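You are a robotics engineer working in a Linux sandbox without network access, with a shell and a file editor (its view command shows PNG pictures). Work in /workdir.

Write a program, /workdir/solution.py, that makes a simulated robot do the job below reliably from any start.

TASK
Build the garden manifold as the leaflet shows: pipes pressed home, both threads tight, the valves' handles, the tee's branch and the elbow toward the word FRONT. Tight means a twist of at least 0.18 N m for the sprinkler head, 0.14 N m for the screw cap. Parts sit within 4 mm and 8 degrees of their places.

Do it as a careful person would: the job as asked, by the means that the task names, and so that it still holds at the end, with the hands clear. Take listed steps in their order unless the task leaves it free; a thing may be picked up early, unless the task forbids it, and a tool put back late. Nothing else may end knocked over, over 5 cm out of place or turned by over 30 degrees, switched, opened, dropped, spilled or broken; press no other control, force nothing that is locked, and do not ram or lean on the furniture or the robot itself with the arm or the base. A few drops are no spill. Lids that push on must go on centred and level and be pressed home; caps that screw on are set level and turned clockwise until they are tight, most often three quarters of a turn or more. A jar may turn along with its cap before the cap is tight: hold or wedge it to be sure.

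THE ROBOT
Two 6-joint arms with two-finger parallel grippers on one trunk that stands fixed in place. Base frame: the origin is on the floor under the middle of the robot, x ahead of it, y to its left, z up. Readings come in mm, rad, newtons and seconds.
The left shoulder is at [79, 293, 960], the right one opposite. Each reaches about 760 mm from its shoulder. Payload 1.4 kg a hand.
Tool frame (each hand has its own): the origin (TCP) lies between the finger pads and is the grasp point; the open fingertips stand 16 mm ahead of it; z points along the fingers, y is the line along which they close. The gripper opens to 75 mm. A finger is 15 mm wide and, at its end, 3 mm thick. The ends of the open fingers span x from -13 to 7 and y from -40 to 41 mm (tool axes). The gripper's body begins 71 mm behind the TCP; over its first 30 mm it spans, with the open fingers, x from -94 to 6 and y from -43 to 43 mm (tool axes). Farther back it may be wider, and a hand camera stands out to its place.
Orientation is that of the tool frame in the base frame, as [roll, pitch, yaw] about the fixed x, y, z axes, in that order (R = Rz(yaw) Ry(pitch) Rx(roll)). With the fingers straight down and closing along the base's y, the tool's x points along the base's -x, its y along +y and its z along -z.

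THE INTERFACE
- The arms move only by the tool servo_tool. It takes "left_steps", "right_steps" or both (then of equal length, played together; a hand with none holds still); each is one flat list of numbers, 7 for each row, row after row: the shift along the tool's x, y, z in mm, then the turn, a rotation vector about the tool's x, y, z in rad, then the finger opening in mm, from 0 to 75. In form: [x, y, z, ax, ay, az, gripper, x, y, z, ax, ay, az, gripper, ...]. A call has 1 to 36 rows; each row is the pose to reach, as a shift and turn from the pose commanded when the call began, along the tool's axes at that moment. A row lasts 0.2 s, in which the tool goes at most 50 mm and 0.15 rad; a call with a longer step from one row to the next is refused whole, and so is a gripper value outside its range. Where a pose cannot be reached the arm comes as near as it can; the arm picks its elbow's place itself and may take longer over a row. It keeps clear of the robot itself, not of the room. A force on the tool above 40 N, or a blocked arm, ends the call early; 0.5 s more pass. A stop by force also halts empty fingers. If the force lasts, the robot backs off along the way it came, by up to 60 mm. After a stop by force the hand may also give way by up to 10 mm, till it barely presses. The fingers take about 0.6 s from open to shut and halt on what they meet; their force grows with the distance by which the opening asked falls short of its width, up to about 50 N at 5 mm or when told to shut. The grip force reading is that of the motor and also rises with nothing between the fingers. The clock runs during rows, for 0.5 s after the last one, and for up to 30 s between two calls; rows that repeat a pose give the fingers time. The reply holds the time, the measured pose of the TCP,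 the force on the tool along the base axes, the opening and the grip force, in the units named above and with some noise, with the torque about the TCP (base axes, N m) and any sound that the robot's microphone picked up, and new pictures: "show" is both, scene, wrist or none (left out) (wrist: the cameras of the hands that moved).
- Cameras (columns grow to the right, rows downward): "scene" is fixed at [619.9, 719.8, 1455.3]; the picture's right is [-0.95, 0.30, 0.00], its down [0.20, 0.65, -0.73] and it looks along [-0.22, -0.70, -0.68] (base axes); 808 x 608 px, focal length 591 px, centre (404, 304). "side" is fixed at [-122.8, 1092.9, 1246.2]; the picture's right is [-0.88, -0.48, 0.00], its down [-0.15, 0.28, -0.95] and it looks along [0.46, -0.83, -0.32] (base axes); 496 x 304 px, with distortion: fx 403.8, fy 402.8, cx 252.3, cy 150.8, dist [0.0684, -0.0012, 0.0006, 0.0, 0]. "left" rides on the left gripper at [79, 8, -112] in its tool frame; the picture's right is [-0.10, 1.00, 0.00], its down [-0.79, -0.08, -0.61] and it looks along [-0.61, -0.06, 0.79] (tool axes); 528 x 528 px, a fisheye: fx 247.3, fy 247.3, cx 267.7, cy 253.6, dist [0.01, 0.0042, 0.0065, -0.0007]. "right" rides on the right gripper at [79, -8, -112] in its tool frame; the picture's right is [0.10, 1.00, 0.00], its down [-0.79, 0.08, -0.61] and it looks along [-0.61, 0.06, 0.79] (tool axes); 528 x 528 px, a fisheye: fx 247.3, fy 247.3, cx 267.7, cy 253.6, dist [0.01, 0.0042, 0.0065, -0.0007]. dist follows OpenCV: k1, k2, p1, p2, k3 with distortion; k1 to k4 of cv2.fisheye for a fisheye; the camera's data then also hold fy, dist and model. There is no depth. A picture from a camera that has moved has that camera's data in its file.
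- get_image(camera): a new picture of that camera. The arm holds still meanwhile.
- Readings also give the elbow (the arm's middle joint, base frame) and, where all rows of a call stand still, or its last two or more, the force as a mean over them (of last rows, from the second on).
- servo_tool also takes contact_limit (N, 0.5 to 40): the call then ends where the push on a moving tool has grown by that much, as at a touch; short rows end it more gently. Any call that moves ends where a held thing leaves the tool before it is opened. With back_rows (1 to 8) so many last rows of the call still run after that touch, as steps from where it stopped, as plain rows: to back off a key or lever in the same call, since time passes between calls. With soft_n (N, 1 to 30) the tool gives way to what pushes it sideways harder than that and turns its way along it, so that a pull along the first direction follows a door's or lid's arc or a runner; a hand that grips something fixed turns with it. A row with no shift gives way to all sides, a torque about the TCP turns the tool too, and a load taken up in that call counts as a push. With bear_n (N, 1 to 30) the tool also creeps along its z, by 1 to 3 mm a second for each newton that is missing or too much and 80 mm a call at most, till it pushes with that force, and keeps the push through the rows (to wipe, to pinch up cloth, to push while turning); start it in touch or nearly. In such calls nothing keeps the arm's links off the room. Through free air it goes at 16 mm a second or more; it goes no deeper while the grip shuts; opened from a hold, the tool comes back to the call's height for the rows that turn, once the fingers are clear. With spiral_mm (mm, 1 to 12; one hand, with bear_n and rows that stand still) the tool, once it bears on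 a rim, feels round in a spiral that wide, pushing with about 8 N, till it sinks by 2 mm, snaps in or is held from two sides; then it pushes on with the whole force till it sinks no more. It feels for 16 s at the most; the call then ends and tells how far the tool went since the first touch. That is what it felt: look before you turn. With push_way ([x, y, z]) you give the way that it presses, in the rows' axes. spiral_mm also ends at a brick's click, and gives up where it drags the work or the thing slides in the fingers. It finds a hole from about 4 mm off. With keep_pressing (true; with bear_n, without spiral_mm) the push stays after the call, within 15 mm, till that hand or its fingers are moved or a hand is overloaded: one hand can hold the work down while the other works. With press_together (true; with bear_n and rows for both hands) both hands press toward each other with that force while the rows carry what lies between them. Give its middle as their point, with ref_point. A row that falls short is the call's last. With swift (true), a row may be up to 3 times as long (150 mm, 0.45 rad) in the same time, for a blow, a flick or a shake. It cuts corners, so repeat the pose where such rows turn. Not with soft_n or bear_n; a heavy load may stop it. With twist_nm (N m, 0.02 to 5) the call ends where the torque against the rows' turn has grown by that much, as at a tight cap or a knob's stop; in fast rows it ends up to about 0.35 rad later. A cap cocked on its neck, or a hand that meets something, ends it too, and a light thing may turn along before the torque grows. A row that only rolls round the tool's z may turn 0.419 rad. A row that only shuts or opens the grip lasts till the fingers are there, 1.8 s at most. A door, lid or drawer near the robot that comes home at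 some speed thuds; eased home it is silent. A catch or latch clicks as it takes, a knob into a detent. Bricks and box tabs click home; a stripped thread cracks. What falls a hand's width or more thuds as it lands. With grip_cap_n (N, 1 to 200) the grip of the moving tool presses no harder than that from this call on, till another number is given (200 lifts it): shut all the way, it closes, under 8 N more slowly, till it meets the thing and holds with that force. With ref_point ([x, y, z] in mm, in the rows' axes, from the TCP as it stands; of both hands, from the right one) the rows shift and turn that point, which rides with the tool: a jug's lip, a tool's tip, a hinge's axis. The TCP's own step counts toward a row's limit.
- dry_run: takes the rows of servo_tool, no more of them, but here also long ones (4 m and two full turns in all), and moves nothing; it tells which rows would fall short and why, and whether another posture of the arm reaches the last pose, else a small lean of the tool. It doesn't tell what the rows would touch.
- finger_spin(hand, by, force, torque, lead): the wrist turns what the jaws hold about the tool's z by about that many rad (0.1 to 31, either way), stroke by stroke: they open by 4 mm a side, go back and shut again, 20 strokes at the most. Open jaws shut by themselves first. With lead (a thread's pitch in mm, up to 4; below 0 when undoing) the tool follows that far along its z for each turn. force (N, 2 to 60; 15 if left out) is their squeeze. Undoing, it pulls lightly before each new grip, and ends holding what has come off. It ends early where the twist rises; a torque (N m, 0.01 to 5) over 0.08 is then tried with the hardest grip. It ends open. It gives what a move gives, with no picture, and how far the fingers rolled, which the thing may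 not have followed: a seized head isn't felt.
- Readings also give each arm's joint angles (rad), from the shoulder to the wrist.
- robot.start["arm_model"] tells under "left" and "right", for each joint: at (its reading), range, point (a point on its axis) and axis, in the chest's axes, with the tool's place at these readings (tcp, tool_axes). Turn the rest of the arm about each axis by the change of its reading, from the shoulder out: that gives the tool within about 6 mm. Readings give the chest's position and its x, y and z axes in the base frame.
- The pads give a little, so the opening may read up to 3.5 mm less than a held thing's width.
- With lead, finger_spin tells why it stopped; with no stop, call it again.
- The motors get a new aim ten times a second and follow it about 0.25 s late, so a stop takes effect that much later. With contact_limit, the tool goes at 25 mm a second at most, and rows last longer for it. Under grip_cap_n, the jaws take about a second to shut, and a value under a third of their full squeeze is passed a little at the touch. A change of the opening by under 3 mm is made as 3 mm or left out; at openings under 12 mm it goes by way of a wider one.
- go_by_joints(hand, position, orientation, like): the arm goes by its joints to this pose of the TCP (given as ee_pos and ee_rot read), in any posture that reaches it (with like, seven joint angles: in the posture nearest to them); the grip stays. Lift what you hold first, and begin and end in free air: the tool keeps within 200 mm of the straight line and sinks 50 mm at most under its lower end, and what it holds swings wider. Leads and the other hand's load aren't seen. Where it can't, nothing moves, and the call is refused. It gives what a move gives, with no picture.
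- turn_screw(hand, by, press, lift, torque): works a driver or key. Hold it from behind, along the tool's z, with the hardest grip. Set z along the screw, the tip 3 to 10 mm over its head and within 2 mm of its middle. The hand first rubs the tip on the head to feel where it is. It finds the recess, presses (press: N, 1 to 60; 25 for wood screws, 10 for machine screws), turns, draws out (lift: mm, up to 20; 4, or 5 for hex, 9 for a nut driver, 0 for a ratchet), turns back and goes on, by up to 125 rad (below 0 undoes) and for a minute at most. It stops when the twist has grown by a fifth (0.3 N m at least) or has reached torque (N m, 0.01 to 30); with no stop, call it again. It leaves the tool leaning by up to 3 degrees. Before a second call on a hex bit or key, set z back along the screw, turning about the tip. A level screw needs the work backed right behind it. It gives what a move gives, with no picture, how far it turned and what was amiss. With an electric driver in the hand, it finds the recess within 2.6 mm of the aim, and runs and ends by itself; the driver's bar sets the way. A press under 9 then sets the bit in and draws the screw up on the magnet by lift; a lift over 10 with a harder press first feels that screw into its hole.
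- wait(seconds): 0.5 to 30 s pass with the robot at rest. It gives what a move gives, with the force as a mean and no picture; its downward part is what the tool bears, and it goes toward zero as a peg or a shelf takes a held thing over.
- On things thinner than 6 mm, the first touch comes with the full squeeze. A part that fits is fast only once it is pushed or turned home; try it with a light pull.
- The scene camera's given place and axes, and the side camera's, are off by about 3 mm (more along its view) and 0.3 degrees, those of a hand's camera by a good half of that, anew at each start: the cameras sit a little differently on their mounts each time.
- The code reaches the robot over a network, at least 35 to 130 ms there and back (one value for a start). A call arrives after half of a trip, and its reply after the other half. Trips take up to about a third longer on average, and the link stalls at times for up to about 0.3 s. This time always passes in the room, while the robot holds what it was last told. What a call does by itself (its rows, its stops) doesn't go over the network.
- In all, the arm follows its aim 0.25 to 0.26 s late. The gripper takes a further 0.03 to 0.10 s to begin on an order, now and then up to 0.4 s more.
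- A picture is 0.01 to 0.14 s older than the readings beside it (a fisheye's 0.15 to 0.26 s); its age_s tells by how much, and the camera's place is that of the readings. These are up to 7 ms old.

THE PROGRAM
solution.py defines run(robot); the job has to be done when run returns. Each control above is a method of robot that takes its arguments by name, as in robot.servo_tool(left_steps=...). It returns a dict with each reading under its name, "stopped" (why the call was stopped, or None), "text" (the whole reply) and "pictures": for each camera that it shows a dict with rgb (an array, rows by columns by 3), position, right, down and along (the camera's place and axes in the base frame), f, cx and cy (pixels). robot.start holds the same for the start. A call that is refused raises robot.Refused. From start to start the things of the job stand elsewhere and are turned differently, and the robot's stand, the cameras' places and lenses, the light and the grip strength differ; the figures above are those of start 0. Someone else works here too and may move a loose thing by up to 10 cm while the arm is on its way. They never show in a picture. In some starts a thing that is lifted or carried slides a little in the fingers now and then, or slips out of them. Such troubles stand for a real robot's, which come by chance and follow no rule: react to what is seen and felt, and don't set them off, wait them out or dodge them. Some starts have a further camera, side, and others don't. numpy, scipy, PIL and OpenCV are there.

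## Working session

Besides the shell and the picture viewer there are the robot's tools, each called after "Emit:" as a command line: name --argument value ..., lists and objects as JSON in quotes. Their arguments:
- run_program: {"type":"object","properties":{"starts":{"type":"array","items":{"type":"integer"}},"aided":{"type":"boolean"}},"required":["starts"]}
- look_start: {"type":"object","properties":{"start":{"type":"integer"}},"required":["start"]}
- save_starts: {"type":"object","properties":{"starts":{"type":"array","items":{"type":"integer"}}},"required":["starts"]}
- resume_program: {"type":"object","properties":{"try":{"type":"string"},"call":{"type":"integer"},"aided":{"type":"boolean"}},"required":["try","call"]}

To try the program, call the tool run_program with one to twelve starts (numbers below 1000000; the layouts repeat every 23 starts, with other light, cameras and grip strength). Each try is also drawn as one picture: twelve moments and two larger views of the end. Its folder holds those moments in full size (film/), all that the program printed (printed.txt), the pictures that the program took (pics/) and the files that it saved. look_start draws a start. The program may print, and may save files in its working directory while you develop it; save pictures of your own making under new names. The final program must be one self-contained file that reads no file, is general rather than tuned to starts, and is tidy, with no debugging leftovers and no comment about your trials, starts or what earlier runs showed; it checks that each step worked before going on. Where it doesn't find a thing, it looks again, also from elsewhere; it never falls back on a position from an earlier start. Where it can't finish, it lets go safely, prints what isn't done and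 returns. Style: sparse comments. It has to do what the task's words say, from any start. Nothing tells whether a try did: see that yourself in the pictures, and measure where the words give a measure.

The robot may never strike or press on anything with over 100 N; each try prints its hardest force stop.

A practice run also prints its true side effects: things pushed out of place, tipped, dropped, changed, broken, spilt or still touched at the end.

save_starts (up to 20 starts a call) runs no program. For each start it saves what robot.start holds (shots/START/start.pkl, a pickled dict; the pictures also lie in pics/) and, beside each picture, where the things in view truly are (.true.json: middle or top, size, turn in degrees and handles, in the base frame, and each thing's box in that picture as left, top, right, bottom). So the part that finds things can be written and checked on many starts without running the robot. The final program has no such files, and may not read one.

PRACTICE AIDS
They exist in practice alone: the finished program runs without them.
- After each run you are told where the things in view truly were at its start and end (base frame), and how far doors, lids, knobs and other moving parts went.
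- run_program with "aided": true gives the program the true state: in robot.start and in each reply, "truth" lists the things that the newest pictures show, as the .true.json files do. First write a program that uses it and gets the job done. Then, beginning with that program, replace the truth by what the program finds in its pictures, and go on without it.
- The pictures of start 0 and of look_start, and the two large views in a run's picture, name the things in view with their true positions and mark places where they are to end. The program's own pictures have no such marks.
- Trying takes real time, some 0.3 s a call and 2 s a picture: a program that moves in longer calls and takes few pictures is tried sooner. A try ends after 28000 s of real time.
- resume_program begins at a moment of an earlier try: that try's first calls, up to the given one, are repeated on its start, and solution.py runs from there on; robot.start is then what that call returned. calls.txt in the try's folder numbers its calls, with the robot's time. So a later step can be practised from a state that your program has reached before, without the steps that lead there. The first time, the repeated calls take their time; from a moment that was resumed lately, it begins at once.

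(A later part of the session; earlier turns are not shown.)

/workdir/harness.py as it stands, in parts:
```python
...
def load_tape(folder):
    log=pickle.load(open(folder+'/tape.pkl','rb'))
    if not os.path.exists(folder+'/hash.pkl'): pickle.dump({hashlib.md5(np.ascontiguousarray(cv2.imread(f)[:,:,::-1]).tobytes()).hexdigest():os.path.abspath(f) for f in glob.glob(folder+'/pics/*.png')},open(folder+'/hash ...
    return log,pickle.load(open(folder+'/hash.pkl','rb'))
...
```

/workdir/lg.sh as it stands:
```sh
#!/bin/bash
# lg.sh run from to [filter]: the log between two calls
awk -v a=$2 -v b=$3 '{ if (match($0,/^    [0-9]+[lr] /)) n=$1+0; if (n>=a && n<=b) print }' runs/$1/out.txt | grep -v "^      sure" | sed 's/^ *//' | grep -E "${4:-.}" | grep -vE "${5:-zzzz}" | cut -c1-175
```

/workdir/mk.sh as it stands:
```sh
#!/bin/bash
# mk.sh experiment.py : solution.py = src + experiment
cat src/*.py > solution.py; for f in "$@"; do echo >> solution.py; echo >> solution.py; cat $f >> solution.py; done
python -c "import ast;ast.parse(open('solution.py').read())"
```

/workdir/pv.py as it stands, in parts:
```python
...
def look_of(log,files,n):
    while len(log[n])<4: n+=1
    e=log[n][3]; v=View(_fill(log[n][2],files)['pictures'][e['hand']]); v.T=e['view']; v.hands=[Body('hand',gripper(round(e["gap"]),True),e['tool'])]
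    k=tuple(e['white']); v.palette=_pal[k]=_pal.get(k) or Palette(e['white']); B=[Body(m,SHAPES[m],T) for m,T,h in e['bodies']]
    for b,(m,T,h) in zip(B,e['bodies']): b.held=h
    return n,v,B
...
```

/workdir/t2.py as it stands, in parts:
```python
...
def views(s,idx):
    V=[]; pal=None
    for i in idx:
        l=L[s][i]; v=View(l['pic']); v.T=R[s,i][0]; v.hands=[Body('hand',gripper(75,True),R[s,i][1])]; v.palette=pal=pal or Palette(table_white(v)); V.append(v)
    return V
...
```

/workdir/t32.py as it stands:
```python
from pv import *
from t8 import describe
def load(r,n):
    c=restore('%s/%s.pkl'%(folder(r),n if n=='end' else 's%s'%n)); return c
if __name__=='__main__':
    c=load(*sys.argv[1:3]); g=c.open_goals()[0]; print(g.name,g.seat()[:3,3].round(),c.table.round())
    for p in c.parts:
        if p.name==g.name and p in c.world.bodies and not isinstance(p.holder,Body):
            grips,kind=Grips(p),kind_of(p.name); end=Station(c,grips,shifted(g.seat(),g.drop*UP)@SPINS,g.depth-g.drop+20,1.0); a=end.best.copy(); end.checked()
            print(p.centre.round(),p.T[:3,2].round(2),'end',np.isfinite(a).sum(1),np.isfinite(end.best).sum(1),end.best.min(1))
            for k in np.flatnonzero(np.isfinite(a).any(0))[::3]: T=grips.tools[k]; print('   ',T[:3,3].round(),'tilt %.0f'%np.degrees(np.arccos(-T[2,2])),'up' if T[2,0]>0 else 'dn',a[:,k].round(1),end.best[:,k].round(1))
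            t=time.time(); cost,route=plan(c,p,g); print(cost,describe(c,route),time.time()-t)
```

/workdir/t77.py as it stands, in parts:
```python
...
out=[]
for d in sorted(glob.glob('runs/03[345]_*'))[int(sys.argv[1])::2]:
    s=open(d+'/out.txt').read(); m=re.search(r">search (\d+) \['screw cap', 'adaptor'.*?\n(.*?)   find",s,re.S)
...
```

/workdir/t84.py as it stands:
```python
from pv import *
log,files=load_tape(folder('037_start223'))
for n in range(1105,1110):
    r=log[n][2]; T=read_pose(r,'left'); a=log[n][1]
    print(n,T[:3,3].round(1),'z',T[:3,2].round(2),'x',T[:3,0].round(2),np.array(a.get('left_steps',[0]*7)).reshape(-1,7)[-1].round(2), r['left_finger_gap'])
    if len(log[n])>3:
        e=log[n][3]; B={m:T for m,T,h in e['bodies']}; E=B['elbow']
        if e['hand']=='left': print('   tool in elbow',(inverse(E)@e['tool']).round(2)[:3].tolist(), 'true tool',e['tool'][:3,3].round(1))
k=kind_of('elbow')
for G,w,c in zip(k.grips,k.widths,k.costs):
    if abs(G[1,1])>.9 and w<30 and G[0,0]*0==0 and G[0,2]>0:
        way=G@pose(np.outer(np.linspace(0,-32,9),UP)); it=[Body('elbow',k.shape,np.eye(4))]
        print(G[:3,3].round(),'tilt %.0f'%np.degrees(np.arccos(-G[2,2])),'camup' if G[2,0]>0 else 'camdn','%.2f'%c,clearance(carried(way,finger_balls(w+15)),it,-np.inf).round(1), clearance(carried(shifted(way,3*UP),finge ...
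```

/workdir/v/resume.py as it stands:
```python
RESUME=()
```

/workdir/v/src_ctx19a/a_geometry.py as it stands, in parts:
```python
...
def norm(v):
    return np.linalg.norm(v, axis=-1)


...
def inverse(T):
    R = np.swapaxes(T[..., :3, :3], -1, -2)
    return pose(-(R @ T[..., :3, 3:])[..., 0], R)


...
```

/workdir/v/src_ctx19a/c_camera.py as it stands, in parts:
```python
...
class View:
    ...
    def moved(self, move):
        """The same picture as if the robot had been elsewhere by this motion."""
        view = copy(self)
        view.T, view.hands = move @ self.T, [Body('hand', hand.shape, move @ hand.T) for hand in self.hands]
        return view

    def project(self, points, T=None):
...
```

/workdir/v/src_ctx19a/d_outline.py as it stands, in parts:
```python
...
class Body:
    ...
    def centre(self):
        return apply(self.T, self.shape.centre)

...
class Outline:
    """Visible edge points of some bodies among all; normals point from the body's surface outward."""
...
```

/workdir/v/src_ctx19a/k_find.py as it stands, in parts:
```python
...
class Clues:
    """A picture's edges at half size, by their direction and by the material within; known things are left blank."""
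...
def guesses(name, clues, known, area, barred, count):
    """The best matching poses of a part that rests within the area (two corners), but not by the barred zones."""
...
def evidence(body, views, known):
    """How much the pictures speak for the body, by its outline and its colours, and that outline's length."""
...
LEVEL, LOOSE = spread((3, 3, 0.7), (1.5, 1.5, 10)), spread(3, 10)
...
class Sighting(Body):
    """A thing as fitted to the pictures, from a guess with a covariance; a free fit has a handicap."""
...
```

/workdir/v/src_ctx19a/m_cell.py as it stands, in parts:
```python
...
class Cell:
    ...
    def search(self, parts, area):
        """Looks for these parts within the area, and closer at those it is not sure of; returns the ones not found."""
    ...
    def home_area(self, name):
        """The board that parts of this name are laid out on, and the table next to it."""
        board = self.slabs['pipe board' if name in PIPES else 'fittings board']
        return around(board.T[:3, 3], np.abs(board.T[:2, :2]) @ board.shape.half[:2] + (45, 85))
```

```bash
cd /workdir && ls runs | tail -14; ./mk.sh harness.py v/resume.py trace.py; sed -e "s#runs/03\[345\]_\*#runs/037_*#" t77.py > t84.py; (timeout 500 python t84.py 0 > /tmp/o0.txt 2>&1 &); timeout 500 python t84.py 1 > /tmp/o1.txt 2>&1; sleep 5; cat /tmp/o0.txt /tmp/o1.txt
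```

```text
036_start192
036_start197
037_start207
037_start208
037_start210
037_start211
037_start212
037_start214
037_start215
037_start219
037_start220
037_start223
037_start226
037_start228
037_start207  0 t 89 z733 | real  103 0.35 n4 [ 463. -452.  734.] | fake   28 0.22 n3 [ 628. -142.  732.]
037_start210  3 t  0 z744 | real  112 0.39 n5 [ 437. -470.  744.] | fake    -
037_start212  5 t  0 z744 | real   22 0.10 n5 [ 364. -513.  744.] | fake   43 0.16 n2 [ 554. -242.  733.]
037_start215  8 t  0 z744 | real  143 0.54 n2 [ 361. -319.  745.] | fake   -2 -0.01 n3 [415. -93. 733.]
037_start220 13 t  0 z744 | real  130 0.48 n2 [ 357. -306.  743.] | fake    -
037_start226 19 t 89 z733 | real  143 0.39 n5 [ 363. -596.  733.] | fake   33 0.13 n3 [ 530. -285.  744.]
037_start208  1 t  0 z744 | real  131 0.40 n5 [ 532. -421.  743.] | fake    7 0.05 n3 [ 404. -146.  733.]
037_start211  4 t 90 z733 | real   78 0.37 n2 [ 375. -448.  734.] | fake   44 0.22 n4 [ 632. -167.  733.]
037_start214  7 t 90 z733 | real  131 0.45 n5 [ 493. -385.  733.] | fake   35 0.15 n3 [524. -91. 739.]
037_start219 12 t179 z734 | real  141 0.45 n4 [ 483. -577.  734.] | fake   34 0.11 n4 [ 469. -564.  733.]
037_start223 16 t  0 z744 | real  148 0.41 n6 [ 565. -464.  743.] | fake   44 0.20 n3 [ 496. -193.  732.]
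037_start228 21 t 90 z733 | real  113 0.29 n4 [ 394. -553.  733.] | fake   23 0.16 n3 [ 536. -237.  725.]
```

```bash
cd /workdir && cat > t85.py <<'EOF'
from t32 import *
import re,pv
d='runs/037_start212'
s=open(d+'/out.txt').read(); m=re.search(r">search (\d+) \['screw cap', 'adaptor'.*?\n(.*?)   find",s,re.S)
a=int(m[1]); calls=[int(x) for x in re.findall(r'^ +(\d+)[lr] travel<try_view',m[2],re.M)]
print(calls)
n=min(int(re.findall(r's(\d+).pkl',f)[0]) for f in glob.glob(d+'/s[0-9]*.pkl')); c=load(d[5:],n)
log,files=load_tape(d); V=[look_of(log,files,k) for k in calls]
board=c.slabs['fittings board']; views=[]
for _,v,B in V:
    b=[x for x in B if x.name=='fittings board'][0]; views.append(v.moved(board.T@inverse(b.T)))
known=[Body(b.name,b.shape,b.T) for b in c.world.bodies if b.name!='stop end']
T=[t for k in range(1,n) if len(log[k])>2 and isinstance(log[k][2],dict) for t in log[k][2].get('truth',[]) if t['name']=='stop end'][0]
print(T)
area=c.home_area('stop end'); clues=[Clues(v,known) for v in views]
S=[Sighting('stop end',G,clues,known,*fr) for G in guesses('stop end',clues,known,area,c.zones,12) for fr in ((LEVEL,0),(LOOSE,0.04))]
real=sorted([b for b in S if norm(b.centre-T['centre'])<12],key=lambda b:-b.worth)
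for b in real: print(b.centre.round(1),b.T[:3,2].round(2),round(b.worth),[np.round(evidence(b,[v],known)).tolist() for v in b.views])
b=real[0]; tiles=[]
for v in b.views:
    o=Outline(v,[b],[b]+known+v.hands); p=v.project(b.centre[None])[0].astype(int)
    im=np.pad(np.uint8(np.clip(v.rgb,0,255)),((60,60),(60,60),(0,0)))[p[1]+20:p[1]+100,p[0]+20:p[0]+100]
    im=cv2.resize(im,None,fx=4,fy=4,interpolation=cv2.INTER_CUBIC); im2=im.copy()
    for q in o.pixels: cv2.circle(im2,tuple(np.int32((q-p+40.5)*4)),1,(255,0,0),-1)
    tiles.append(np.vstack([im,im2]))
cv2.imwrite('v/a.png',np.hstack(tiles)[...,::-1])
EOF
timeout 300 python t85.py
```

```text
[11, 12, 13, 14, 15, 16]
{'name': 'stop end', 'centre': [360.0, -513.0, 744.0], 'size': [27.0, 27.0, 30.0], 'yaw': -134.0, 'tilt': 0, 'foot_top_z': [729.0, 758.0]}
[ 363.5 -513.   744.2] [0.02 0.01 1.  ] 48 [[65.0, 157.0], [-1.0, 10.0], [0.0, 92.0], [-12.0, 158.0], [-4.0, 25.0]]
[ 362.9 -512.8  745.7] [ 0.06 -0.01  1.  ] 35 [[64.0, 159.0], [0.0, 0.0], [2.0, 95.0], [-12.0, 167.0], [-1.0, 25.0]]
[ 365.  -516.3  743.3] [-0.49 -0.87 -0.02] 11 [[40.0, 126.0], [-7.0, 52.0], [-5.0, 134.0], [-16.0, 197.0], [-1.0, 11.0]]
[ 366.3 -515.   742.1] [0.59 0.8  0.03] 10 [[41.0, 122.0], [-11.0, 53.0], [-8.0, 125.0], [-6.0, 118.0], [-6.0, 56.0]]
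[ 365.9 -514.4  744.9] [0.64 0.76 0.05] 2 [[44.0, 118.0], [-7.0, 33.0], [-9.0, 123.0], [-7.0, 118.0], [-3.0, 36.0]]
[ 365.  -516.5  744.4] [-0.45 -0.89  0.01] -13 [[36.0, 128.0], [-6.0, 47.0], [-7.0, 116.0], [-16.0, 199.0], [-0.0, 6.0]]
[ 362.6 -512.8  743. ] [-0.01  0.   -1.  ] -34 [[-0.0, 311.0], [0.0, 0.0], [-9.0, 147.0], [-22.0, 193.0], [-3.0, 44.0]]
[ 362.9 -512.8  741.2] [-0.08 -0.01 -1.  ] -49 [[3.0, 247.0], [0.0, 0.0], [-7.0, 135.0], [-20.0, 175.0], [-1.0, 45.0]]
```

View /workdir/v/a.png

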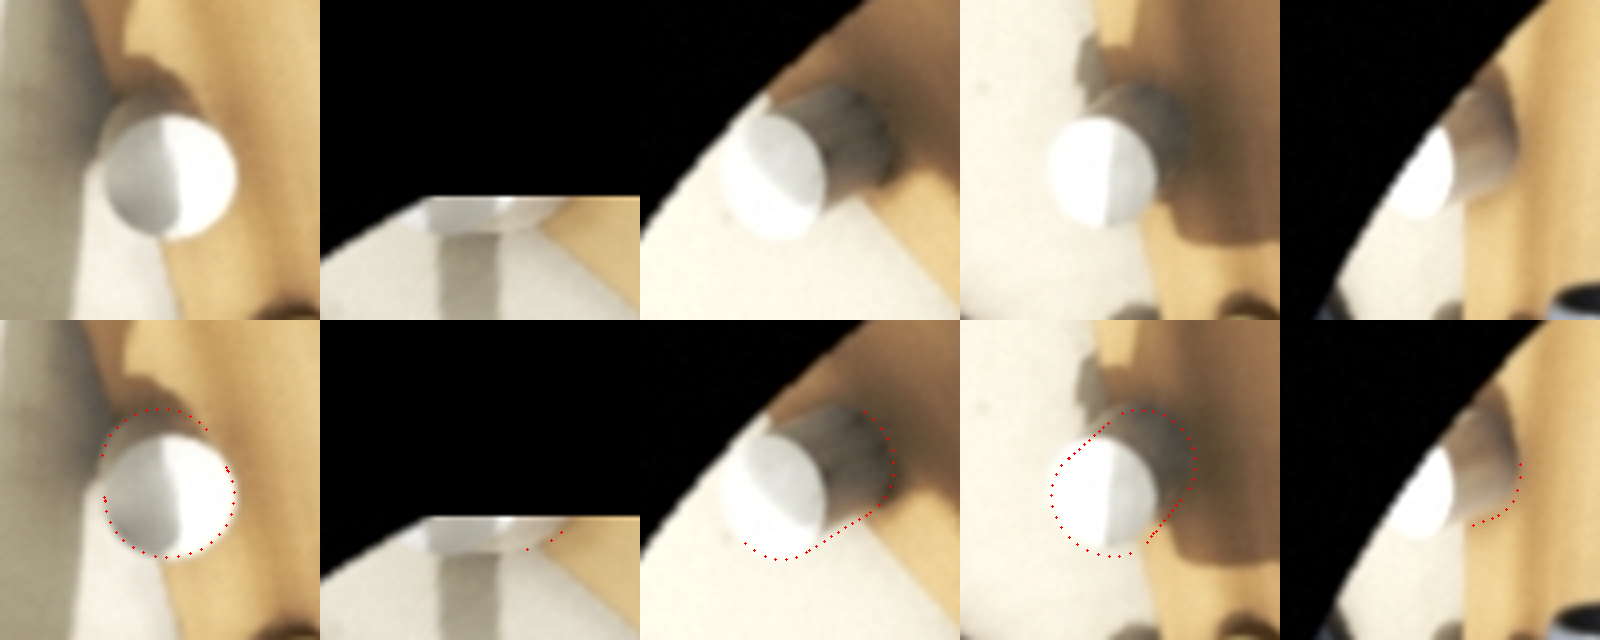

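```bash
cd /workdir && cp -r src v/src_ctx20a; grep -E "TROUBLE|SKIPPED" runs/037_start210/out.txt | cut -c1-160; ls runs/037_start210/ | head -50 | tr '\n' ' '; cat t49.py; cat t32.py
```

```text
!!TROUBLE enter 848 the left arm was stopped on its way
!!TROUBLE seek 960 the stub pipe was not found
!!TROUBLE seek 1036 the stub pipe was not found
!!TROUBLE seek 1088 the stub pipe was not found
!!SKIPPED stub pipe 3 the stub pipe was not found
calls.txt end.pkl film film.png hash.pkl out.txt pics printed.txt s1000.pkl s1041.pkl s1048.pkl s1053.pkl s1094.pkl s1103.pkl s1113.pkl s1120.pkl s1129.pkl s1139.pkl s189.pkl s198.pkl s209.pkl s21.pkl s220.pkl s229.pkl s237.pkl s246.pkl s255.pkl s263.pkl s274.pkl s282.pkl s288.pkl s297.pkl s30.pkl s312.pkl s322.pkl s332.pkl s338.pkl s347.pkl s362.pkl s369.pkl s379.pkl s396.pkl s403.pkl s41.pkl s412.pkl s421.pkl s429.pkl s438.pkl s454.pkl s461.pkl # t49.py run snapshot: why a route is (not) found for the open goal
from t32 import *
def why(c,p,g):
    grips=Grips(p); print(p.name,p.centre.round(),'axis',p.T[:3,2].round(2),'x',p.T[:3,0].round(2),'held',p.holder and getattr(p.holder,'hand',1))
    if not p.holder:
        st=start_station(c,grips); a=np.isfinite(st.cost).sum((1,2)); b=st.checked(); print(' start reach',a,'clear',np.isfinite(b).sum((1,2)),'best',b.min((1,2)))
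        for side,k,gi in sorted(zip(*np.nonzero(np.isfinite(b))),key=lambda x:b[x])[:6]:
            T=st.tool(k,gi); print('    ','LR'[side],grips.tools[gi][:3,3].round(),'tilt %.0f'%np.degrees(np.arccos(-T[2,2])),'%.1f'%b[side,k,gi])
    t=time.time(); cost,route=plan(c,p,g); print(' route %.1f'%cost,describe(c,route),'%.1fs'%(time.time()-t))
if __name__=='__main__':
    c=load(*sys.argv[1:3]); g=c.open_goals()[0]; print(g.name,g.seat()[:3,3].round(),c.table.round().tolist(),len(c.spots))
    for p in c.parts:
        if p.name==g.name and p in c.world.bodies and not isinstance(p.holder,Body): why(c,p,g)
    for d in c.decoys:
        p=next(p for p in c.parts if p.name==d.name and p not in c.world.bodies); c.world.put(p,d.T,spread(1,1)); why(c,p,g); c.world.forget(p)
from pv import *
from t8 import describe
def load(r,n):
    c=restore('%s/%s.pkl'%(folder(r),n if n=='end' else 's%s'%n)); return c
if __name__=='__main__':
    c=load(*sys.argv[1:3]); g=c.open_goals()[0]; print(g.name,g.seat()[:3,3].round(),c.table.round())
    for p in c.parts:
        if p.name==g.name and p in c.world.bodies and not isinstance(p.holder,Body):
            grips,kind=Grips(p),kind_of(p.name); end=Station(c,grips,shifted(g.seat(),g.drop*UP)@SPINS,g.depth-g.drop+20,1.0); a=end.best.copy(); end.checked()
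            print(p.centre.round(),p.T[:3,2].round(2),'end',np.isfinite(a).sum(1),np.isfinite(end.best).sum(1),end.best.min(1))
            for k in np.flatnonzero(np.isfinite(a).any(0))[::3]: T=grips.tools[k]; print('   ',T[:3,3].round(),'tilt %.0f'%np.degrees(np.arccos(-T[2,2])),'up' if T[2,0]>0 else 'dn',a[:,k].round(1),end.best[:,k].round(1))
            t=time.time(); cost,route=plan(c,p,g); print(cost,describe(c,route),time.time()-t)
```

```bash
cd /workdir && cat src/h_arm.py; cat src/bb_parts.py | head -60
```

```text
# ---------------------------------------------------------------- an arm

GIVE = 1 / np.array([80.0, 80, 80, 11, 11, 11]) + 1 / 450
BACKLASH = np.array([0.155, 0.03, 0.015, 0.005, 0.058, 0.03]) * DEG
DRIFT = spread(0.35, 0.09)
OPEN, EXCESS_WEIGHT = 75.0, 1.2
# the upper arm, the forearm, the wrist and the camera, each in the frame of its link
LIMBS = {1: Shape(lathe([(100, UPPER_ARM + 20, 45, 45, ROBOT)])),
         2: Shape(lathe([(0, FOREARM, 45, 45, ROBOT)], axis=unit((-60, 0, 245)))),
         3: Shape(lathe([(-100, 40, 42, 42, ROBOT)]) + lathe([(0, 102, 36, 36, ROBOT)], (0, 0, -70), (1, 0, 0))),
         6: Shape(box((-8, 105), (-26, 26), (-142, -90), ROBOT))}


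def read_pose(reply, hand):
    return pose(reply[hand + '_ee_pos'], Rotation.from_euler('xyz', reply[hand + '_ee_rot']).as_matrix())


class Arm:
    """Takes and gives true poses; its errors are part of the world's state."""

    def __init__(self, robot, world, hand):
        self.robot, self.world, self.hand = robot, world, hand
        self.q = solve_joints(hand, read_pose(robot.start, hand))[0]
        self.command, self.lash = self.q.copy(), np.zeros(6)
        self.gap, self.opening = robot.start[hand + '_finger_gap'], OPEN
        self.mount = inverse(read_pose(robot.start, hand)) @ View(robot.start['pictures'][hand]).T
        self.palette = self.view = self.stopped = self.leant = self.width = None
        self.force = self.torque = np.zeros(3)
        self.unsure, self.sounds, self.support = np.ones(6), '', {}
        # the joints' zero errors are taken to cancel at the tool where it points down
        down = solve_joints(hand, pose([380, 250 * SIDES[hand], 880]) @ FINGERS_DOWN)[0]
        tie = np.vstack([np.eye(6), -jacobian(hand, down)[:3]])
        zero = np.array([0.4, 0.7, 0.4, 3, 2.5, 3]) * DEG
        slots = world.extend(tie @ [0, 0.5 * DEG, 0, 0, 0, 0], tie * zero ** 2 @ tie.T + np.diag([0] * 6 + [16] * 3))
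        self.zero, self.base = slots[:6], slots[6:]
        self.sag = world.extend(np.array([0, 1.5, 1, 1.7, 2.4, 0]) * DEG, np.diag(np.array([0, 1, 1, 0.5, 0.5, 0]) * DEG) ** 2)
        self.drift = world.extend(np.zeros(6), DRIFT)
        self.seat = world.extend(np.zeros(6), spread((1.3, 1.3, 2.3), 0.18))
        self.T = self.true_pose(self.q, self.lash)
        world.arms[hand] = self

    def levers(self, q):
        """The hand's lever about each joint, in metres."""
        frames = links(self.hand, q)
        mass = (frames[6] @ [-44, 0, -90, 1])[..., :3]
        return np.stack([dot(frame[..., :3, k], np.cross(mass - frame[..., :3, 3], -UP))
                         for frame, k in zip(frames, JOINT_AXES)], -1) / 1000

    def errors(self, q, lash):
        return self.world.x[self.zero] + self.world.x[self.sag] * self.levers(q) - BACKLASH * lash

    def true_pose(self, q, lash):
        x = self.world.x
        return nudged(shifted(links(self.hand, q + self.errors(q, lash))[6], x[self.base]), x[self.drift])

    def joints(self, T):
        """Readings at which the tool truly is at T, and the margin to the arm's limits."""
        x = self.world.x
        undone = pose(T[..., :3, 3] - x[self.base] - x[self.drift[:3]],
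                      Rotation.from_rotvec(-x[self.drift[3:]]).as_matrix() @ T[..., :3, :3])
        q, margin = solve_joints(self.hand, undone)
        q = q - self.errors(q - x[self.zero], 0)
        inside = np.minimum(np.minimum(q - JOINT_LOW, JOINT_HIGH - q).min(-1), q[..., 2] - FOREARM_BEND - 0.2)
        return q, np.minimum(margin + 0.03, inside)

    def camera(self, T=None):
        step = self.world.x[self.seat]
        return (self.T if T is None else T) @ self.mount @ nudged(np.eye(4), step)

    def sensitivity(self, camera=False):
        S, A = np.zeros((6, len(self.world.x))), about(self.T[:3, 3])
        J = A @ jacobian(self.hand, self.q + self.world.x[self.zero])
        S[:, self.zero], S[:, self.sag], S[:3, self.base], S[:, self.drift] = J, J * self.levers(self.q), np.eye(3), A
        if camera:
            T = self.camera()
            S[:, self.seat] = about(T[:3, 3]) @ both_axes(T)
        return S

    def hand_body(self, own):
        return Body('hand', gripper(round(self.gap), own), self.T, self)

    def bulk(self, q, gap):
        """The arm as an obstacle to the other one."""
        frames = links(self.hand, q)[:6] + [self.true_pose(q, 0)]
        return [Body('arm', shape, frames[k]) for k, shape in [*LIMBS.items(), (6, gripper(round(gap)))]]

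    def note(self, reply, passed=()):
        """Takes in the readings after a call that led through the joint angles passed."""
        q, world = solve_joints(self.hand, read_pose(reply, self.hand))[0], self.world
        path = np.diff(np.vstack([self.q, *passed, q]), axis=0)
        for step in path:
            self.lash = np.clip(self.lash + step / (0.1 * DEG), -1, 1)
        kept = np.exp(-(np.abs(path).sum(0) @ [500, 500, 400, 200, 150, 100]) / 80)
        world.x[self.drift] *= kept
        world.P[self.drift] *= kept
        world.P[:, self.drift] *= kept
        world.P[np.ix_(self.drift, self.drift)] += (1 - kept ** 2) * DRIFT
        self.q, self.gap = q, reply[self.hand + '_finger_gap']
        self.force = np.array(reply[self.hand + '_wrist_force'])
        self.torque = np.array(reply[self.hand + '_wrist_torque'])
        world.refresh()

    def take_in(self, picture):
        view = View(picture)
        view.T = self.camera()
        view.palette = self.palette = self.palette or Palette(table_white(view))
        return view

    def friction(self, q):
        """How far each joint trails its command while it moves."""
        band = np.array([0.24, 0.06, 0.40, 0.32, 0.31, 0.31])
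        band[1] += 1.6 * abs(self.levers(q)[1])
        return band * DEG

    def lead(self, q, force):
        """How far the command has to lead each joint for the tool to push with this force."""
        return GIVE * (jacobian(self.hand, q)[:3].T @ force) / 1000

    def steps(self, commands, openings):
        steps = inverse(links(self.hand, self.command)[6]) @ links(self.hand, commands)[6]
        rows = np.c_[steps[:, :3, 3], Rotation.from_matrix(steps[:, :3, :3]).as_rotvec(), openings]
        return {self.hand + '_steps': np.round(rows, 5).ravel().tolist()}

    def within_reach(self, path):
        """How many of these joint angles the robot would let the arm reach, one after the other."""
        reply = self.robot.dry_run(**self.steps(path + self.command - self.q, [self.opening] * len(path)))
        short = re.search(self.hand + r' hand would fall short: row (\d+)', reply['text'])
        return int(short[1]) - 1 if short else len(path)

    def send(self, commands, passed=(), opening=None, look=False):
        """Plays rows of commanded joint angles, with any new opening from halfway on; returns whether it got through."""
        opening, rows = self.opening if opening is None else opening, [self.command]
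        for command in commands:
            step = offset(*links(self.hand, np.array([command, rows[-1]]))[6])
            rows += list(np.linspace(rows[-1], command, int(max(norm(step[:3]) / 44, norm(step[3:]) / 0.13)) + 2)[1:])
        half, rows = (len(rows) - 1) // 2, np.array(rows[1:] + rows[-1:] * (2 if look else 0))
        letting_go = self.opening == 0 < opening
        for chunk in np.array_split(np.arange(len(rows)), len(rows) // 34 + 1):
            openings = np.where(chunk < half, self.opening, opening)
            reply = self.robot.servo_tool(**self.steps(rows[chunk], openings),
                                          **({'show': 'wrist'} if look and chunk[-1] == len(rows) - 1 else {}))
            self.command, self.opening = rows[chunk[-1]], float(openings[-1])
            self.stopped, self.leant = reply['stopped'], 'leant on' in reply['text']
            self.sounds += ' ' + str(reply.get('heard', ''))
            through = not self.stopped and all(float(mm) <= 2 for mm in re.findall(r'short by ([\d.]+) mm', reply['text']))
            if not through:
                break
        self.note(reply, passed if through else ())
        if letting_go or not through:
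            self.command, self.unsure = self.q + EXCESS_WEIGHT * GIVE * self.levers(self.q), np.ones(6)
        if look and through:
            self.view = self.take_in(reply['pictures'][self.hand])
            self.support = self.world.observe(self, self.view)
        elif look and self.stopped:
            self.look()
        return through

    def strained(self):
        return norm(self.force) > 11 or norm(self.torque) > 0.45 or self.leant

    def slipped(self):
        return self.gap < max(self.width - 6, self.width / 2)

    def look(self):
        stopped = self.stopped
        self.hold(rows=1, look=True)
        self.stopped = stopped

    def rows(self, path, pace, force=np.zeros(3)):
        """Commands along a path of joint angles, ahead of it by the joints' friction and by a push."""
        rows, start = [], self.q
        way = np.clip((self.command - self.q - self.lead(self.q, force)) / self.friction(self.q), -1, 1)
        for end in path:
            step = offset(*links(self.hand, np.array([end, start]))[6])
            count = int(max(norm(step[:3]) / pace, max(norm(step[3:]), np.abs(end - start).max()) / 0.1)) + 1
            ahead = np.sign(end - start)
            way = ahead + (way - ahead) * np.exp(-np.abs(end - start) / (0.1 * DEG))
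            rows += list(np.linspace(start, end, count + 1)[1:] + self.friction(end) * way + self.lead(end, force))
            start = end
        return np.array(rows), way

    def follow(self, path, pace=30.0, **options):
        """Moves through free air along a path of joint angles."""
        before, (rows, way) = self.q, self.rows(path, pace)
        if not self.send(np.vstack([rows, rows[-1]]), path[:-1], **options):
            if not self.stopped:
                raise NoWay('the %s arm has fallen short' % self.hand)
            return False
        # the true command is not reported, so it is inferred from where the joints come to rest
        if norm(self.force) < 5:
            band = self.friction(self.q)
            moved = (np.abs(way) > 0.9) & ((self.q - before) * way > 0.15 * DEG)
            error = self.q + band * np.where(moved, way, np.clip((self.command - self.q) / band, -1.2, 1.2)) - self.command
            self.command = self.command + error * np.maximum(self.unsure, 0.3)
            self.unsure = np.where(moved, self.unsure / (1 + self.unsure), self.unsure)
        return True

    def line(self, *poses):
        """Joint angles along straight lines through the poses."""
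        points, start = [], self.T
        for T in poses:
            step = offset(T, start)
            count = int(max(norm(step[:3]) / 12, norm(step[3:]) / 0.09)) + 1
            points += [nudged(start, step * k / count) for k in range(1, count + 1)]
            start = T
        q, margins = self.joints(np.array(points))
        if margins.min() < min(-0.12, margins[0] - 0.02):
            raise NoWay('out of reach of the %s arm' % self.hand)
        return q

    def go(self, *poses, **options):
        return self.follow(self.line(*poses), **options)

    def touch(self, *poses, force=0.0, pull=0.0, pace=3.0):
        """Moves slowly where the hand may meet something, pressing down with the force and pulling aside."""
        path = self.line(*poses)
        rows = self.rows(path, pace, pull - force * UP)[0]
        return self.send(np.vstack([rows, rows[-1]]), path[:-1])

    def relax(self):
        """Takes back any push, so that the hand does not spring when it lets go."""
        self.touch(self.T)
        for _ in range(3):
            if norm(self.force) > 6:
                self.command, self.unsure = self.q + self.lead(self.q, -0.6 * self.force), np.ones(6)
                self.touch(self.T)

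    def pulse(self, q, force, stay=3):
        """Presses down for a moment from the joint angles q."""
        top, rest = (q + self.lead(q, -push * UP) for push in (force, 2))
        count = max(4, int(norm(offset(*links(self.hand, np.array([top, q]))[6])[:3]) / 32) + 1)
        return self.send(np.vstack([np.linspace(self.command, top, count + 1)[1:], [top] * stay,
                                    np.linspace(top, rest, count + 1)[1:]]))

    def hold(self, opening=None, rows=2, **options):
        return self.send(np.array([self.command] * rows), opening=opening, **options)


# ---------------------------------------------------------------- the kit (z along a part, front at -y)

PIPE, FITTING, BORE = 10.8, 13.35, 11.3
FRONT = (0, -1, 0)
OUTLETS = (-170.0, -85.0, 0.0, 85.0, 170.0)
SOCKET_TOP, BOARD_TOP = 73.0, 8.5


def pipe(length, material):
    return lathe([(0, length, PIPE, PIPE, material)], bores=(9.1, 9.1))


def valve(handle):
    return (lathe([(0, 12.4, FITTING, FITTING, GREY), (12.4, 25.8, 19.7, 19.7, BLACK), (25.8, 52, 18.5, 18.5, GREY),
                   (52, 58, 18.5, FITTING, GREY), (58, 78, FITTING, FITTING, GREY)], bores=(BORE, BORE))
            + lathe([(15, 23.8, 9, 9, GREY), (23.8, 34.9, 10.3, 10.3, handle)], (0, 0, 42.3), FRONT)
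            + box((-4, 4), (-34.8, -27.7), (15.5, 69.1), handle))


def elbow():
    solids = (lathe([(0, 26, FITTING, FITTING, GREY)], bores=(BORE, 0))
              + lathe([(14, 39.8, FITTING, FITTING, GREY)], (0, 0, 40), FRONT, (0, BORE)))
    for a in np.radians([15, 45, 75]):
        solids += lathe([(-7, 7, 13.15, 13.15, GREY)], (0, 14 * np.cos(a) - 14, 26 + 14 * np.sin(a)),
                        (0, -np.sin(a), np.cos(a)))
    return solids


def header():
    tees = [(x - 38.7, x + 38.7, FITTING, FITTING, GREY) for x in OUTLETS]
    solids = box(*SLABS['header'][0], PLANK) + lathe(
        [(-229.1, -210.2, 13, 13, BRASS), (-210.2, 211, PIPE, PIPE, GREY)] + tees
        + [(211, 226, FITTING, FITTING, WHITE)], (0, 0, 33.3), (1, 0, 0))
    for x in OUTLETS[:4]:
        solids += lathe([(33.3, SOCKET_TOP, FITTING, FITTING, GREY)], (x, 0, 0), bores=(0, BORE))
    return (solids + hexagon((73, 81.3), 16.5, GREY, OUTLETS[4])
            + lathe([(33.3, 73, FITTING, FITTING, GREY), (81.3, 93.1, 9.8, 9.8, GREY)], (OUTLETS[4], 0, 0), UP, (0, 7)))


def board(name, pegs, radius, height):
    return sum([box(*slab, WOOD) for slab in SLABS[name]]
               + [lathe([(BOARD_TOP, BOARD_TOP + height, radius, radius, WOOD)], (x, y, 0)) for x, y in pegs], [])


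SLABS = {'header': [((-230, 230), (-49.7, 49.7), (0, 17.3))],
         'fittings board': [((-110, 110), (-124.9, 124.9), (0, BOARD_TOP)),
                            ((-58.5, -50.5), (-107.7, -68.7), (BOARD_TOP, 16.6))],
         'pipe board': [((-62.5, 62.5), (-125.6, 125.6), (0, BOARD_TOP))]}
FITTING_PEGS = [(x, 86.9) for x in (-54.5, 0.5, 55.5)] + [(x, 3.9) for x in (-82.5, -27.5, 27.5, 82.5)]
PIPE_PEGS = [(-32, 94), (32, 61), (-32, 31), (32, -2), (-32, -32), (32, -65), (-32, -95)]
SHAPES = {name: Shape(solids) for name, solids in {
    'header': header(),
    'fittings board': board('fittings board', FITTING_PEGS, 10, 12),
    'pipe board': board('pipe board', PIPE_PEGS, 8, 16),
    'long pipe': pipe(115, WHITE),
    'short pipe': pipe(80, GREY),
    'stub pipe': pipe(62, BLACK),
    'blue valve': valve(BLUE),
```

```bash
cd /workdir && timeout 200 python t49.py 037_start210 1000; ./lg.sh 037_start210 845 900 | cut -c1-190 | head -70
```

```text
stub pipe [511. -76. 917.] [[307.0, -546.0], [635.0, 535.0]] 11
stub pipe [479. 254. 731.] axis [ 1.   -0.03 -0.02] x [-0.02  0.   -1.  ] held None
 start reach [313  48] clear [0 0] best [inf inf]
 route inf  8.9s
stub pipe [ 482. -381.  730.] axis [ 0.81  0.54 -0.24] x [-0.19 -0.16 -0.97] held None
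 start reach [  0 309] clear [0 0] best [inf inf]
 route inf  5.4s
845l _go2<take g21.1 F(-0 -0 -2) Tz-0.02
846l watch<take g21.1 F(-0 -0 -1) Tz0.03 hand(6.0 0.1 17.7) s53 T(-33.8 61.6 -28.0) t0 y-84.0
>enter #846 t=1875 
848l travel<enter g0.0 F(0 0 -0) Tz0.04 hand(6.0 0.1 17.7) s1 T(-62.0 147.5 -104.1) t0 y-84.0
848l travel<enter g0.0 F(0 0 -0) Tz0.04 hand(6.0 0.1 17.7) s1 T(-62.0 147.5 -104.1) t0 y-84.0 STOP stopped in row 5 (left hand): the held thing left the tool; the commanded po
(raised: the left arm was stopped on its way)
!!TROUBLE enter 848 the left arm was stopped on its way
>recover #848 t=1879 
849l recover<install g45.4 F(1 1 -0) Tz0.00
850l travel<park g45.4 F(-0 -0 -1) Tz0.02
>find_header #850 t=1884 
851l travel<try_view g75.0 F(1 1 1) Tz0.00
>inspect #851 t=1889 
852l travel<try_view g75.0 F(1 -0 -1) Tz0.03
853l travel<try_view g75.0 F(-2 1 1) Tz-0.01
fitted blue valve True sure 44 miss (-0.2 0.0 -23.1) askew 0.4  T(-1.3 1.9 1.2) t0 y-92.0 |  T(1.5 1.2 0.7) t0 y-93.0
>grab #853 t=1903 stub pipe L at(439 366 729) axis(0.0 -0.0 1.0) tilt21 reach386 grip(0 0 50) cost0.1 play16
>reach_for #853 t=1903 
854l travel<reach_for g38.0 F(-1 -1 0) Tz0.05 s60 T(-61.4 -5.2 -0.2) t0 y-84.0
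855l _go2<reach_for g38.0 F(1 1 0) Tz-0.02 s61 T(-61.3 -5.3 -0.2) t0 y-84.0
856l _go2<close_in g38.0 F(-2 -0 0) Tz0.02 s59 T(-61.2 -5.3 -0.2) t0 y-84.0
857l _go2<close_in g38.0 F(1 -1 -1) Tz0.04 s60 T(-61.1 -5.3 -0.2) t0 y-84.0
858l _go2<close_in g38.0 F(1 0 0) Tz-0.02 s60 T(-61.1 -5.3 -0.2) t0 y-84.0
859l pinch<grasp g20.9 F(1 0 1) Tz0.02
860l pinch<grasp g20.9 F(2 -0 -0) Tz-0.01
861l _go2<take g20.9 F(-0 -0 -2) Tz0.01
862l watch<take g20.9 F(0 -1 -1) Tz0.01 hand(7.8 -0.2 17.7) s58 T(-61.3 -6.0 -27.6) t0 y-84.0
>enter #862 t=1923 
863l travel<enter g20.9 F(-2 1 -1) Tz0.01 miss(-1.8 -1.8 19.8) lean0.8 hand(7.5 -0.2 17.6) s37 T(-141.5 265.2 -194.3) t0 y-84.0 |54 T(1.7 0.8 1.0) t0 y-93.0
864r travel<stand_by g75.0 F(-1 -1 0) Tz0.03 miss(-1.8 -1.8 19.8) lean0.8
standby 0.6s dist 234 angle 90
865l watch<review g20.9 F(-3 -0 -1) Tz0.07 miss(-1.2 -2.0 20.2) lean1.7 hand(7.4 -0.2 17.5) s38 T(-141.9 265.1 -194.5) t0 y-84.0 |53 T(1.9 1.0 1.0) t0 y-93.0
866r second_look<watch g75.0 F(0 0 0) Tz0.00 miss(-1.7 -1.4 19.9) lean0.6 hand(7.2 -0.1 17.9) s60 T(-142.4 265.5 -194.3) t0 y-84.0 |72 T(1.7 1.2 1.0) t0 y-93.0
867l _go2<enter g20.9 F(2 -0 2) Tz0.02 miss(-1.5 -0.9 5.8) lean0.7 hand(7.2 -0.1 17.8) s37 T(-142.8 264.9 -180.2) t0 y-84.0 |57 T(1.8 1.1 1.0) t0 y-93.0
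868r second_look<enter g75.0 F(1 -1 1) Tz0.03 miss(-1.7 -0.6 5.8) lean1.1 hand(7.3 -0.1 17.7) s62 T(-142.7 264.8 -180.3) t0 y-84.0 |73 T(1.8 1.1 1.0) t0 y-93.0
869l _go2<enter g20.9 F(1 -2 1) Tz0.00 miss(-1.3 -0.8 2.2) lean0.9
870l _go2<enter g20.9 F(4 -1 1) Tz0.04 miss(-0.2 -0.5 3.4) lean0.8
871l touch<enter g20.9 F(2 -1 1) Tz0.02 miss(0.7 -0.4 -2.3) lean0.7
872l touch<enter g20.9 F(-1 0 0) Tz0.02 miss(-2.2 0.3 -5.5) lean1.3
>press_home #872 t=1949 
873l touch<sink g20.9 F(3 -1 0) Tz0.00 miss(-0.2 0.1 -20.8) lean0.6
874l review_guided<sink g20.9 F(2 -2 1) Tz-0.02 miss(-0.4 -0.2 -21.2) lean0.7 hand(7.9 -0.0 17.8) s19 T(-143.8 263.7 -153.3) t0 y-84.0 |54 T(1.8 0.3 1.0) t0 y-93.0
875r second_look<review_guided g75.0 F(-1 -0 1) Tz-0.02 miss(-0.2 -0.4 -21.5) lean0.9 hand(7.6 -0.0 18.2) s59 T(-144.2 264.5 -153.0) t0 y-84.0 |74 T(1.7 0.9 1.0) t0 y-93.0
876l pulse12<press g20.9 F(-3 1 0) Tz0.01 miss(-0.6 -0.8 -23.5) lean1.2
877l pulse16<press g20.9 F(-2 2 2) Tz-0.03 miss(-0.6 -1.0 -24.0) lean1.2
878l pulse20<press g20.9 F(0 0 3) Tz0.03 miss(-0.9 -1.7 -23.9) lean1.1
879l pulse24<press g20.9 F(2 -1 3) Tz-0.02 miss(-0.7 -2.5 -24.9) lean0.8 HEARD snap
>leave #879 t=1965 
880l touch<relax g20.9 F(2 -1 2) Tz0.00 miss(-0.5 -2.5 -24.7) lean0.6
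881l let_go<leave g36.9 F(1 -1 1) Tz-0.03 miss(-0.3 0.0 -22.3) lean0.7
882l _go2<let_go g36.9 F(-1 0 -1) Tz0.03 miss(-0.4 -0.0 -22.8) lean0.8 s47 T(-144.0 263.0 -151.6) t0 y-84.0 |56 T(1.5 0.4 1.0) t0 y-93.0
883r second_look<leave g75.0 F(-0 -1 0) Tz0.00 miss(-0.3 -0.1 -23.2) lean0.9 s59 T(-144.3 263.5 -151.3) t0 y-84.0 |70 T(1.5 0.5 1.0) t0 y-93.0
fitted stub pipe True sure 34 miss (-0.3 0.0 -23.6) askew 0.0  T(-144.2 263.6 -150.9) t0 y-84.0 |  T(1.5 0.5 1.0) t0 y-93.0
>install #883 t=1970 == stub pipe
>grab #883 t=1970 stub pipe L at(378 360 730) axis(0.0 -0.0 1.0) tilt29 reach323 grip(0 0 50) cost0.2 play16
>reach_for #883 t=1970 
884r travel<park g75.0 F(-0 0 -2) Tz-0.04
885l travel<reach_for g36.9 F(0 0 1) Tz0.01 s70 T(0.2 -0.5 -1.0) t0 y-84.0
886l _go2<reach_for g36.9 F(-1 -0 1) Tz-0.01 s71 T(0.0 -0.4 -1.0) t0 y-84.0
887l _go2<close_in g36.9 F(-0 -0 1) Tz0.03 s65 T(-0.1 -0.4 -1.1) t0 y-84.0
888l _go2<close_in g36.9 F(1 0 -0) Tz0.05 s70 T(-0.1 -0.4 -1.2) t0 y-84.0
889l pinch<grasp g20.7 F(0 0 0) Tz-0.02
890l pinch<grasp g20.7 F(1 -1 1) Tz0.03
891l _go2<take g20.7 F(-1 -0 -2) Tz0.01
892l watch<take g20.7 F(-0 -0 -1) Tz-0.02 hand(8.4 -0.1 15.7) s57 T(-0.6 -0.2 -1.9) t0 y-85.0
>enter #892 t=1990 
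893l travel<enter g20.7 F(-2 1 -1) Tz0.04 miss(3.2 3.0 19.0) lean0.5 hand(8.5 -0.1 15.5) s52 T(-0.4 1.6 1.3) t4 y-131.0 |66 T(2.0 1.0 1.0) t0 y-93.0
894r travel<stand_by g75.0 F(0 0 0) Tz0.01 miss(3.2 3.0 19.0) lean0.5
standby 0.6s dist 239 angle 91
895l watch<review g20.7 F(-2 1 -2) Tz0.02 miss(3.5 2.8 19.4) lean0.3 hand(8.5 -0.1 15.2) s51 T(-0.5 1.6 1.0) t4 y-131.0 |66 T(2.1 1.0 1.0) t0 y-93.0
```

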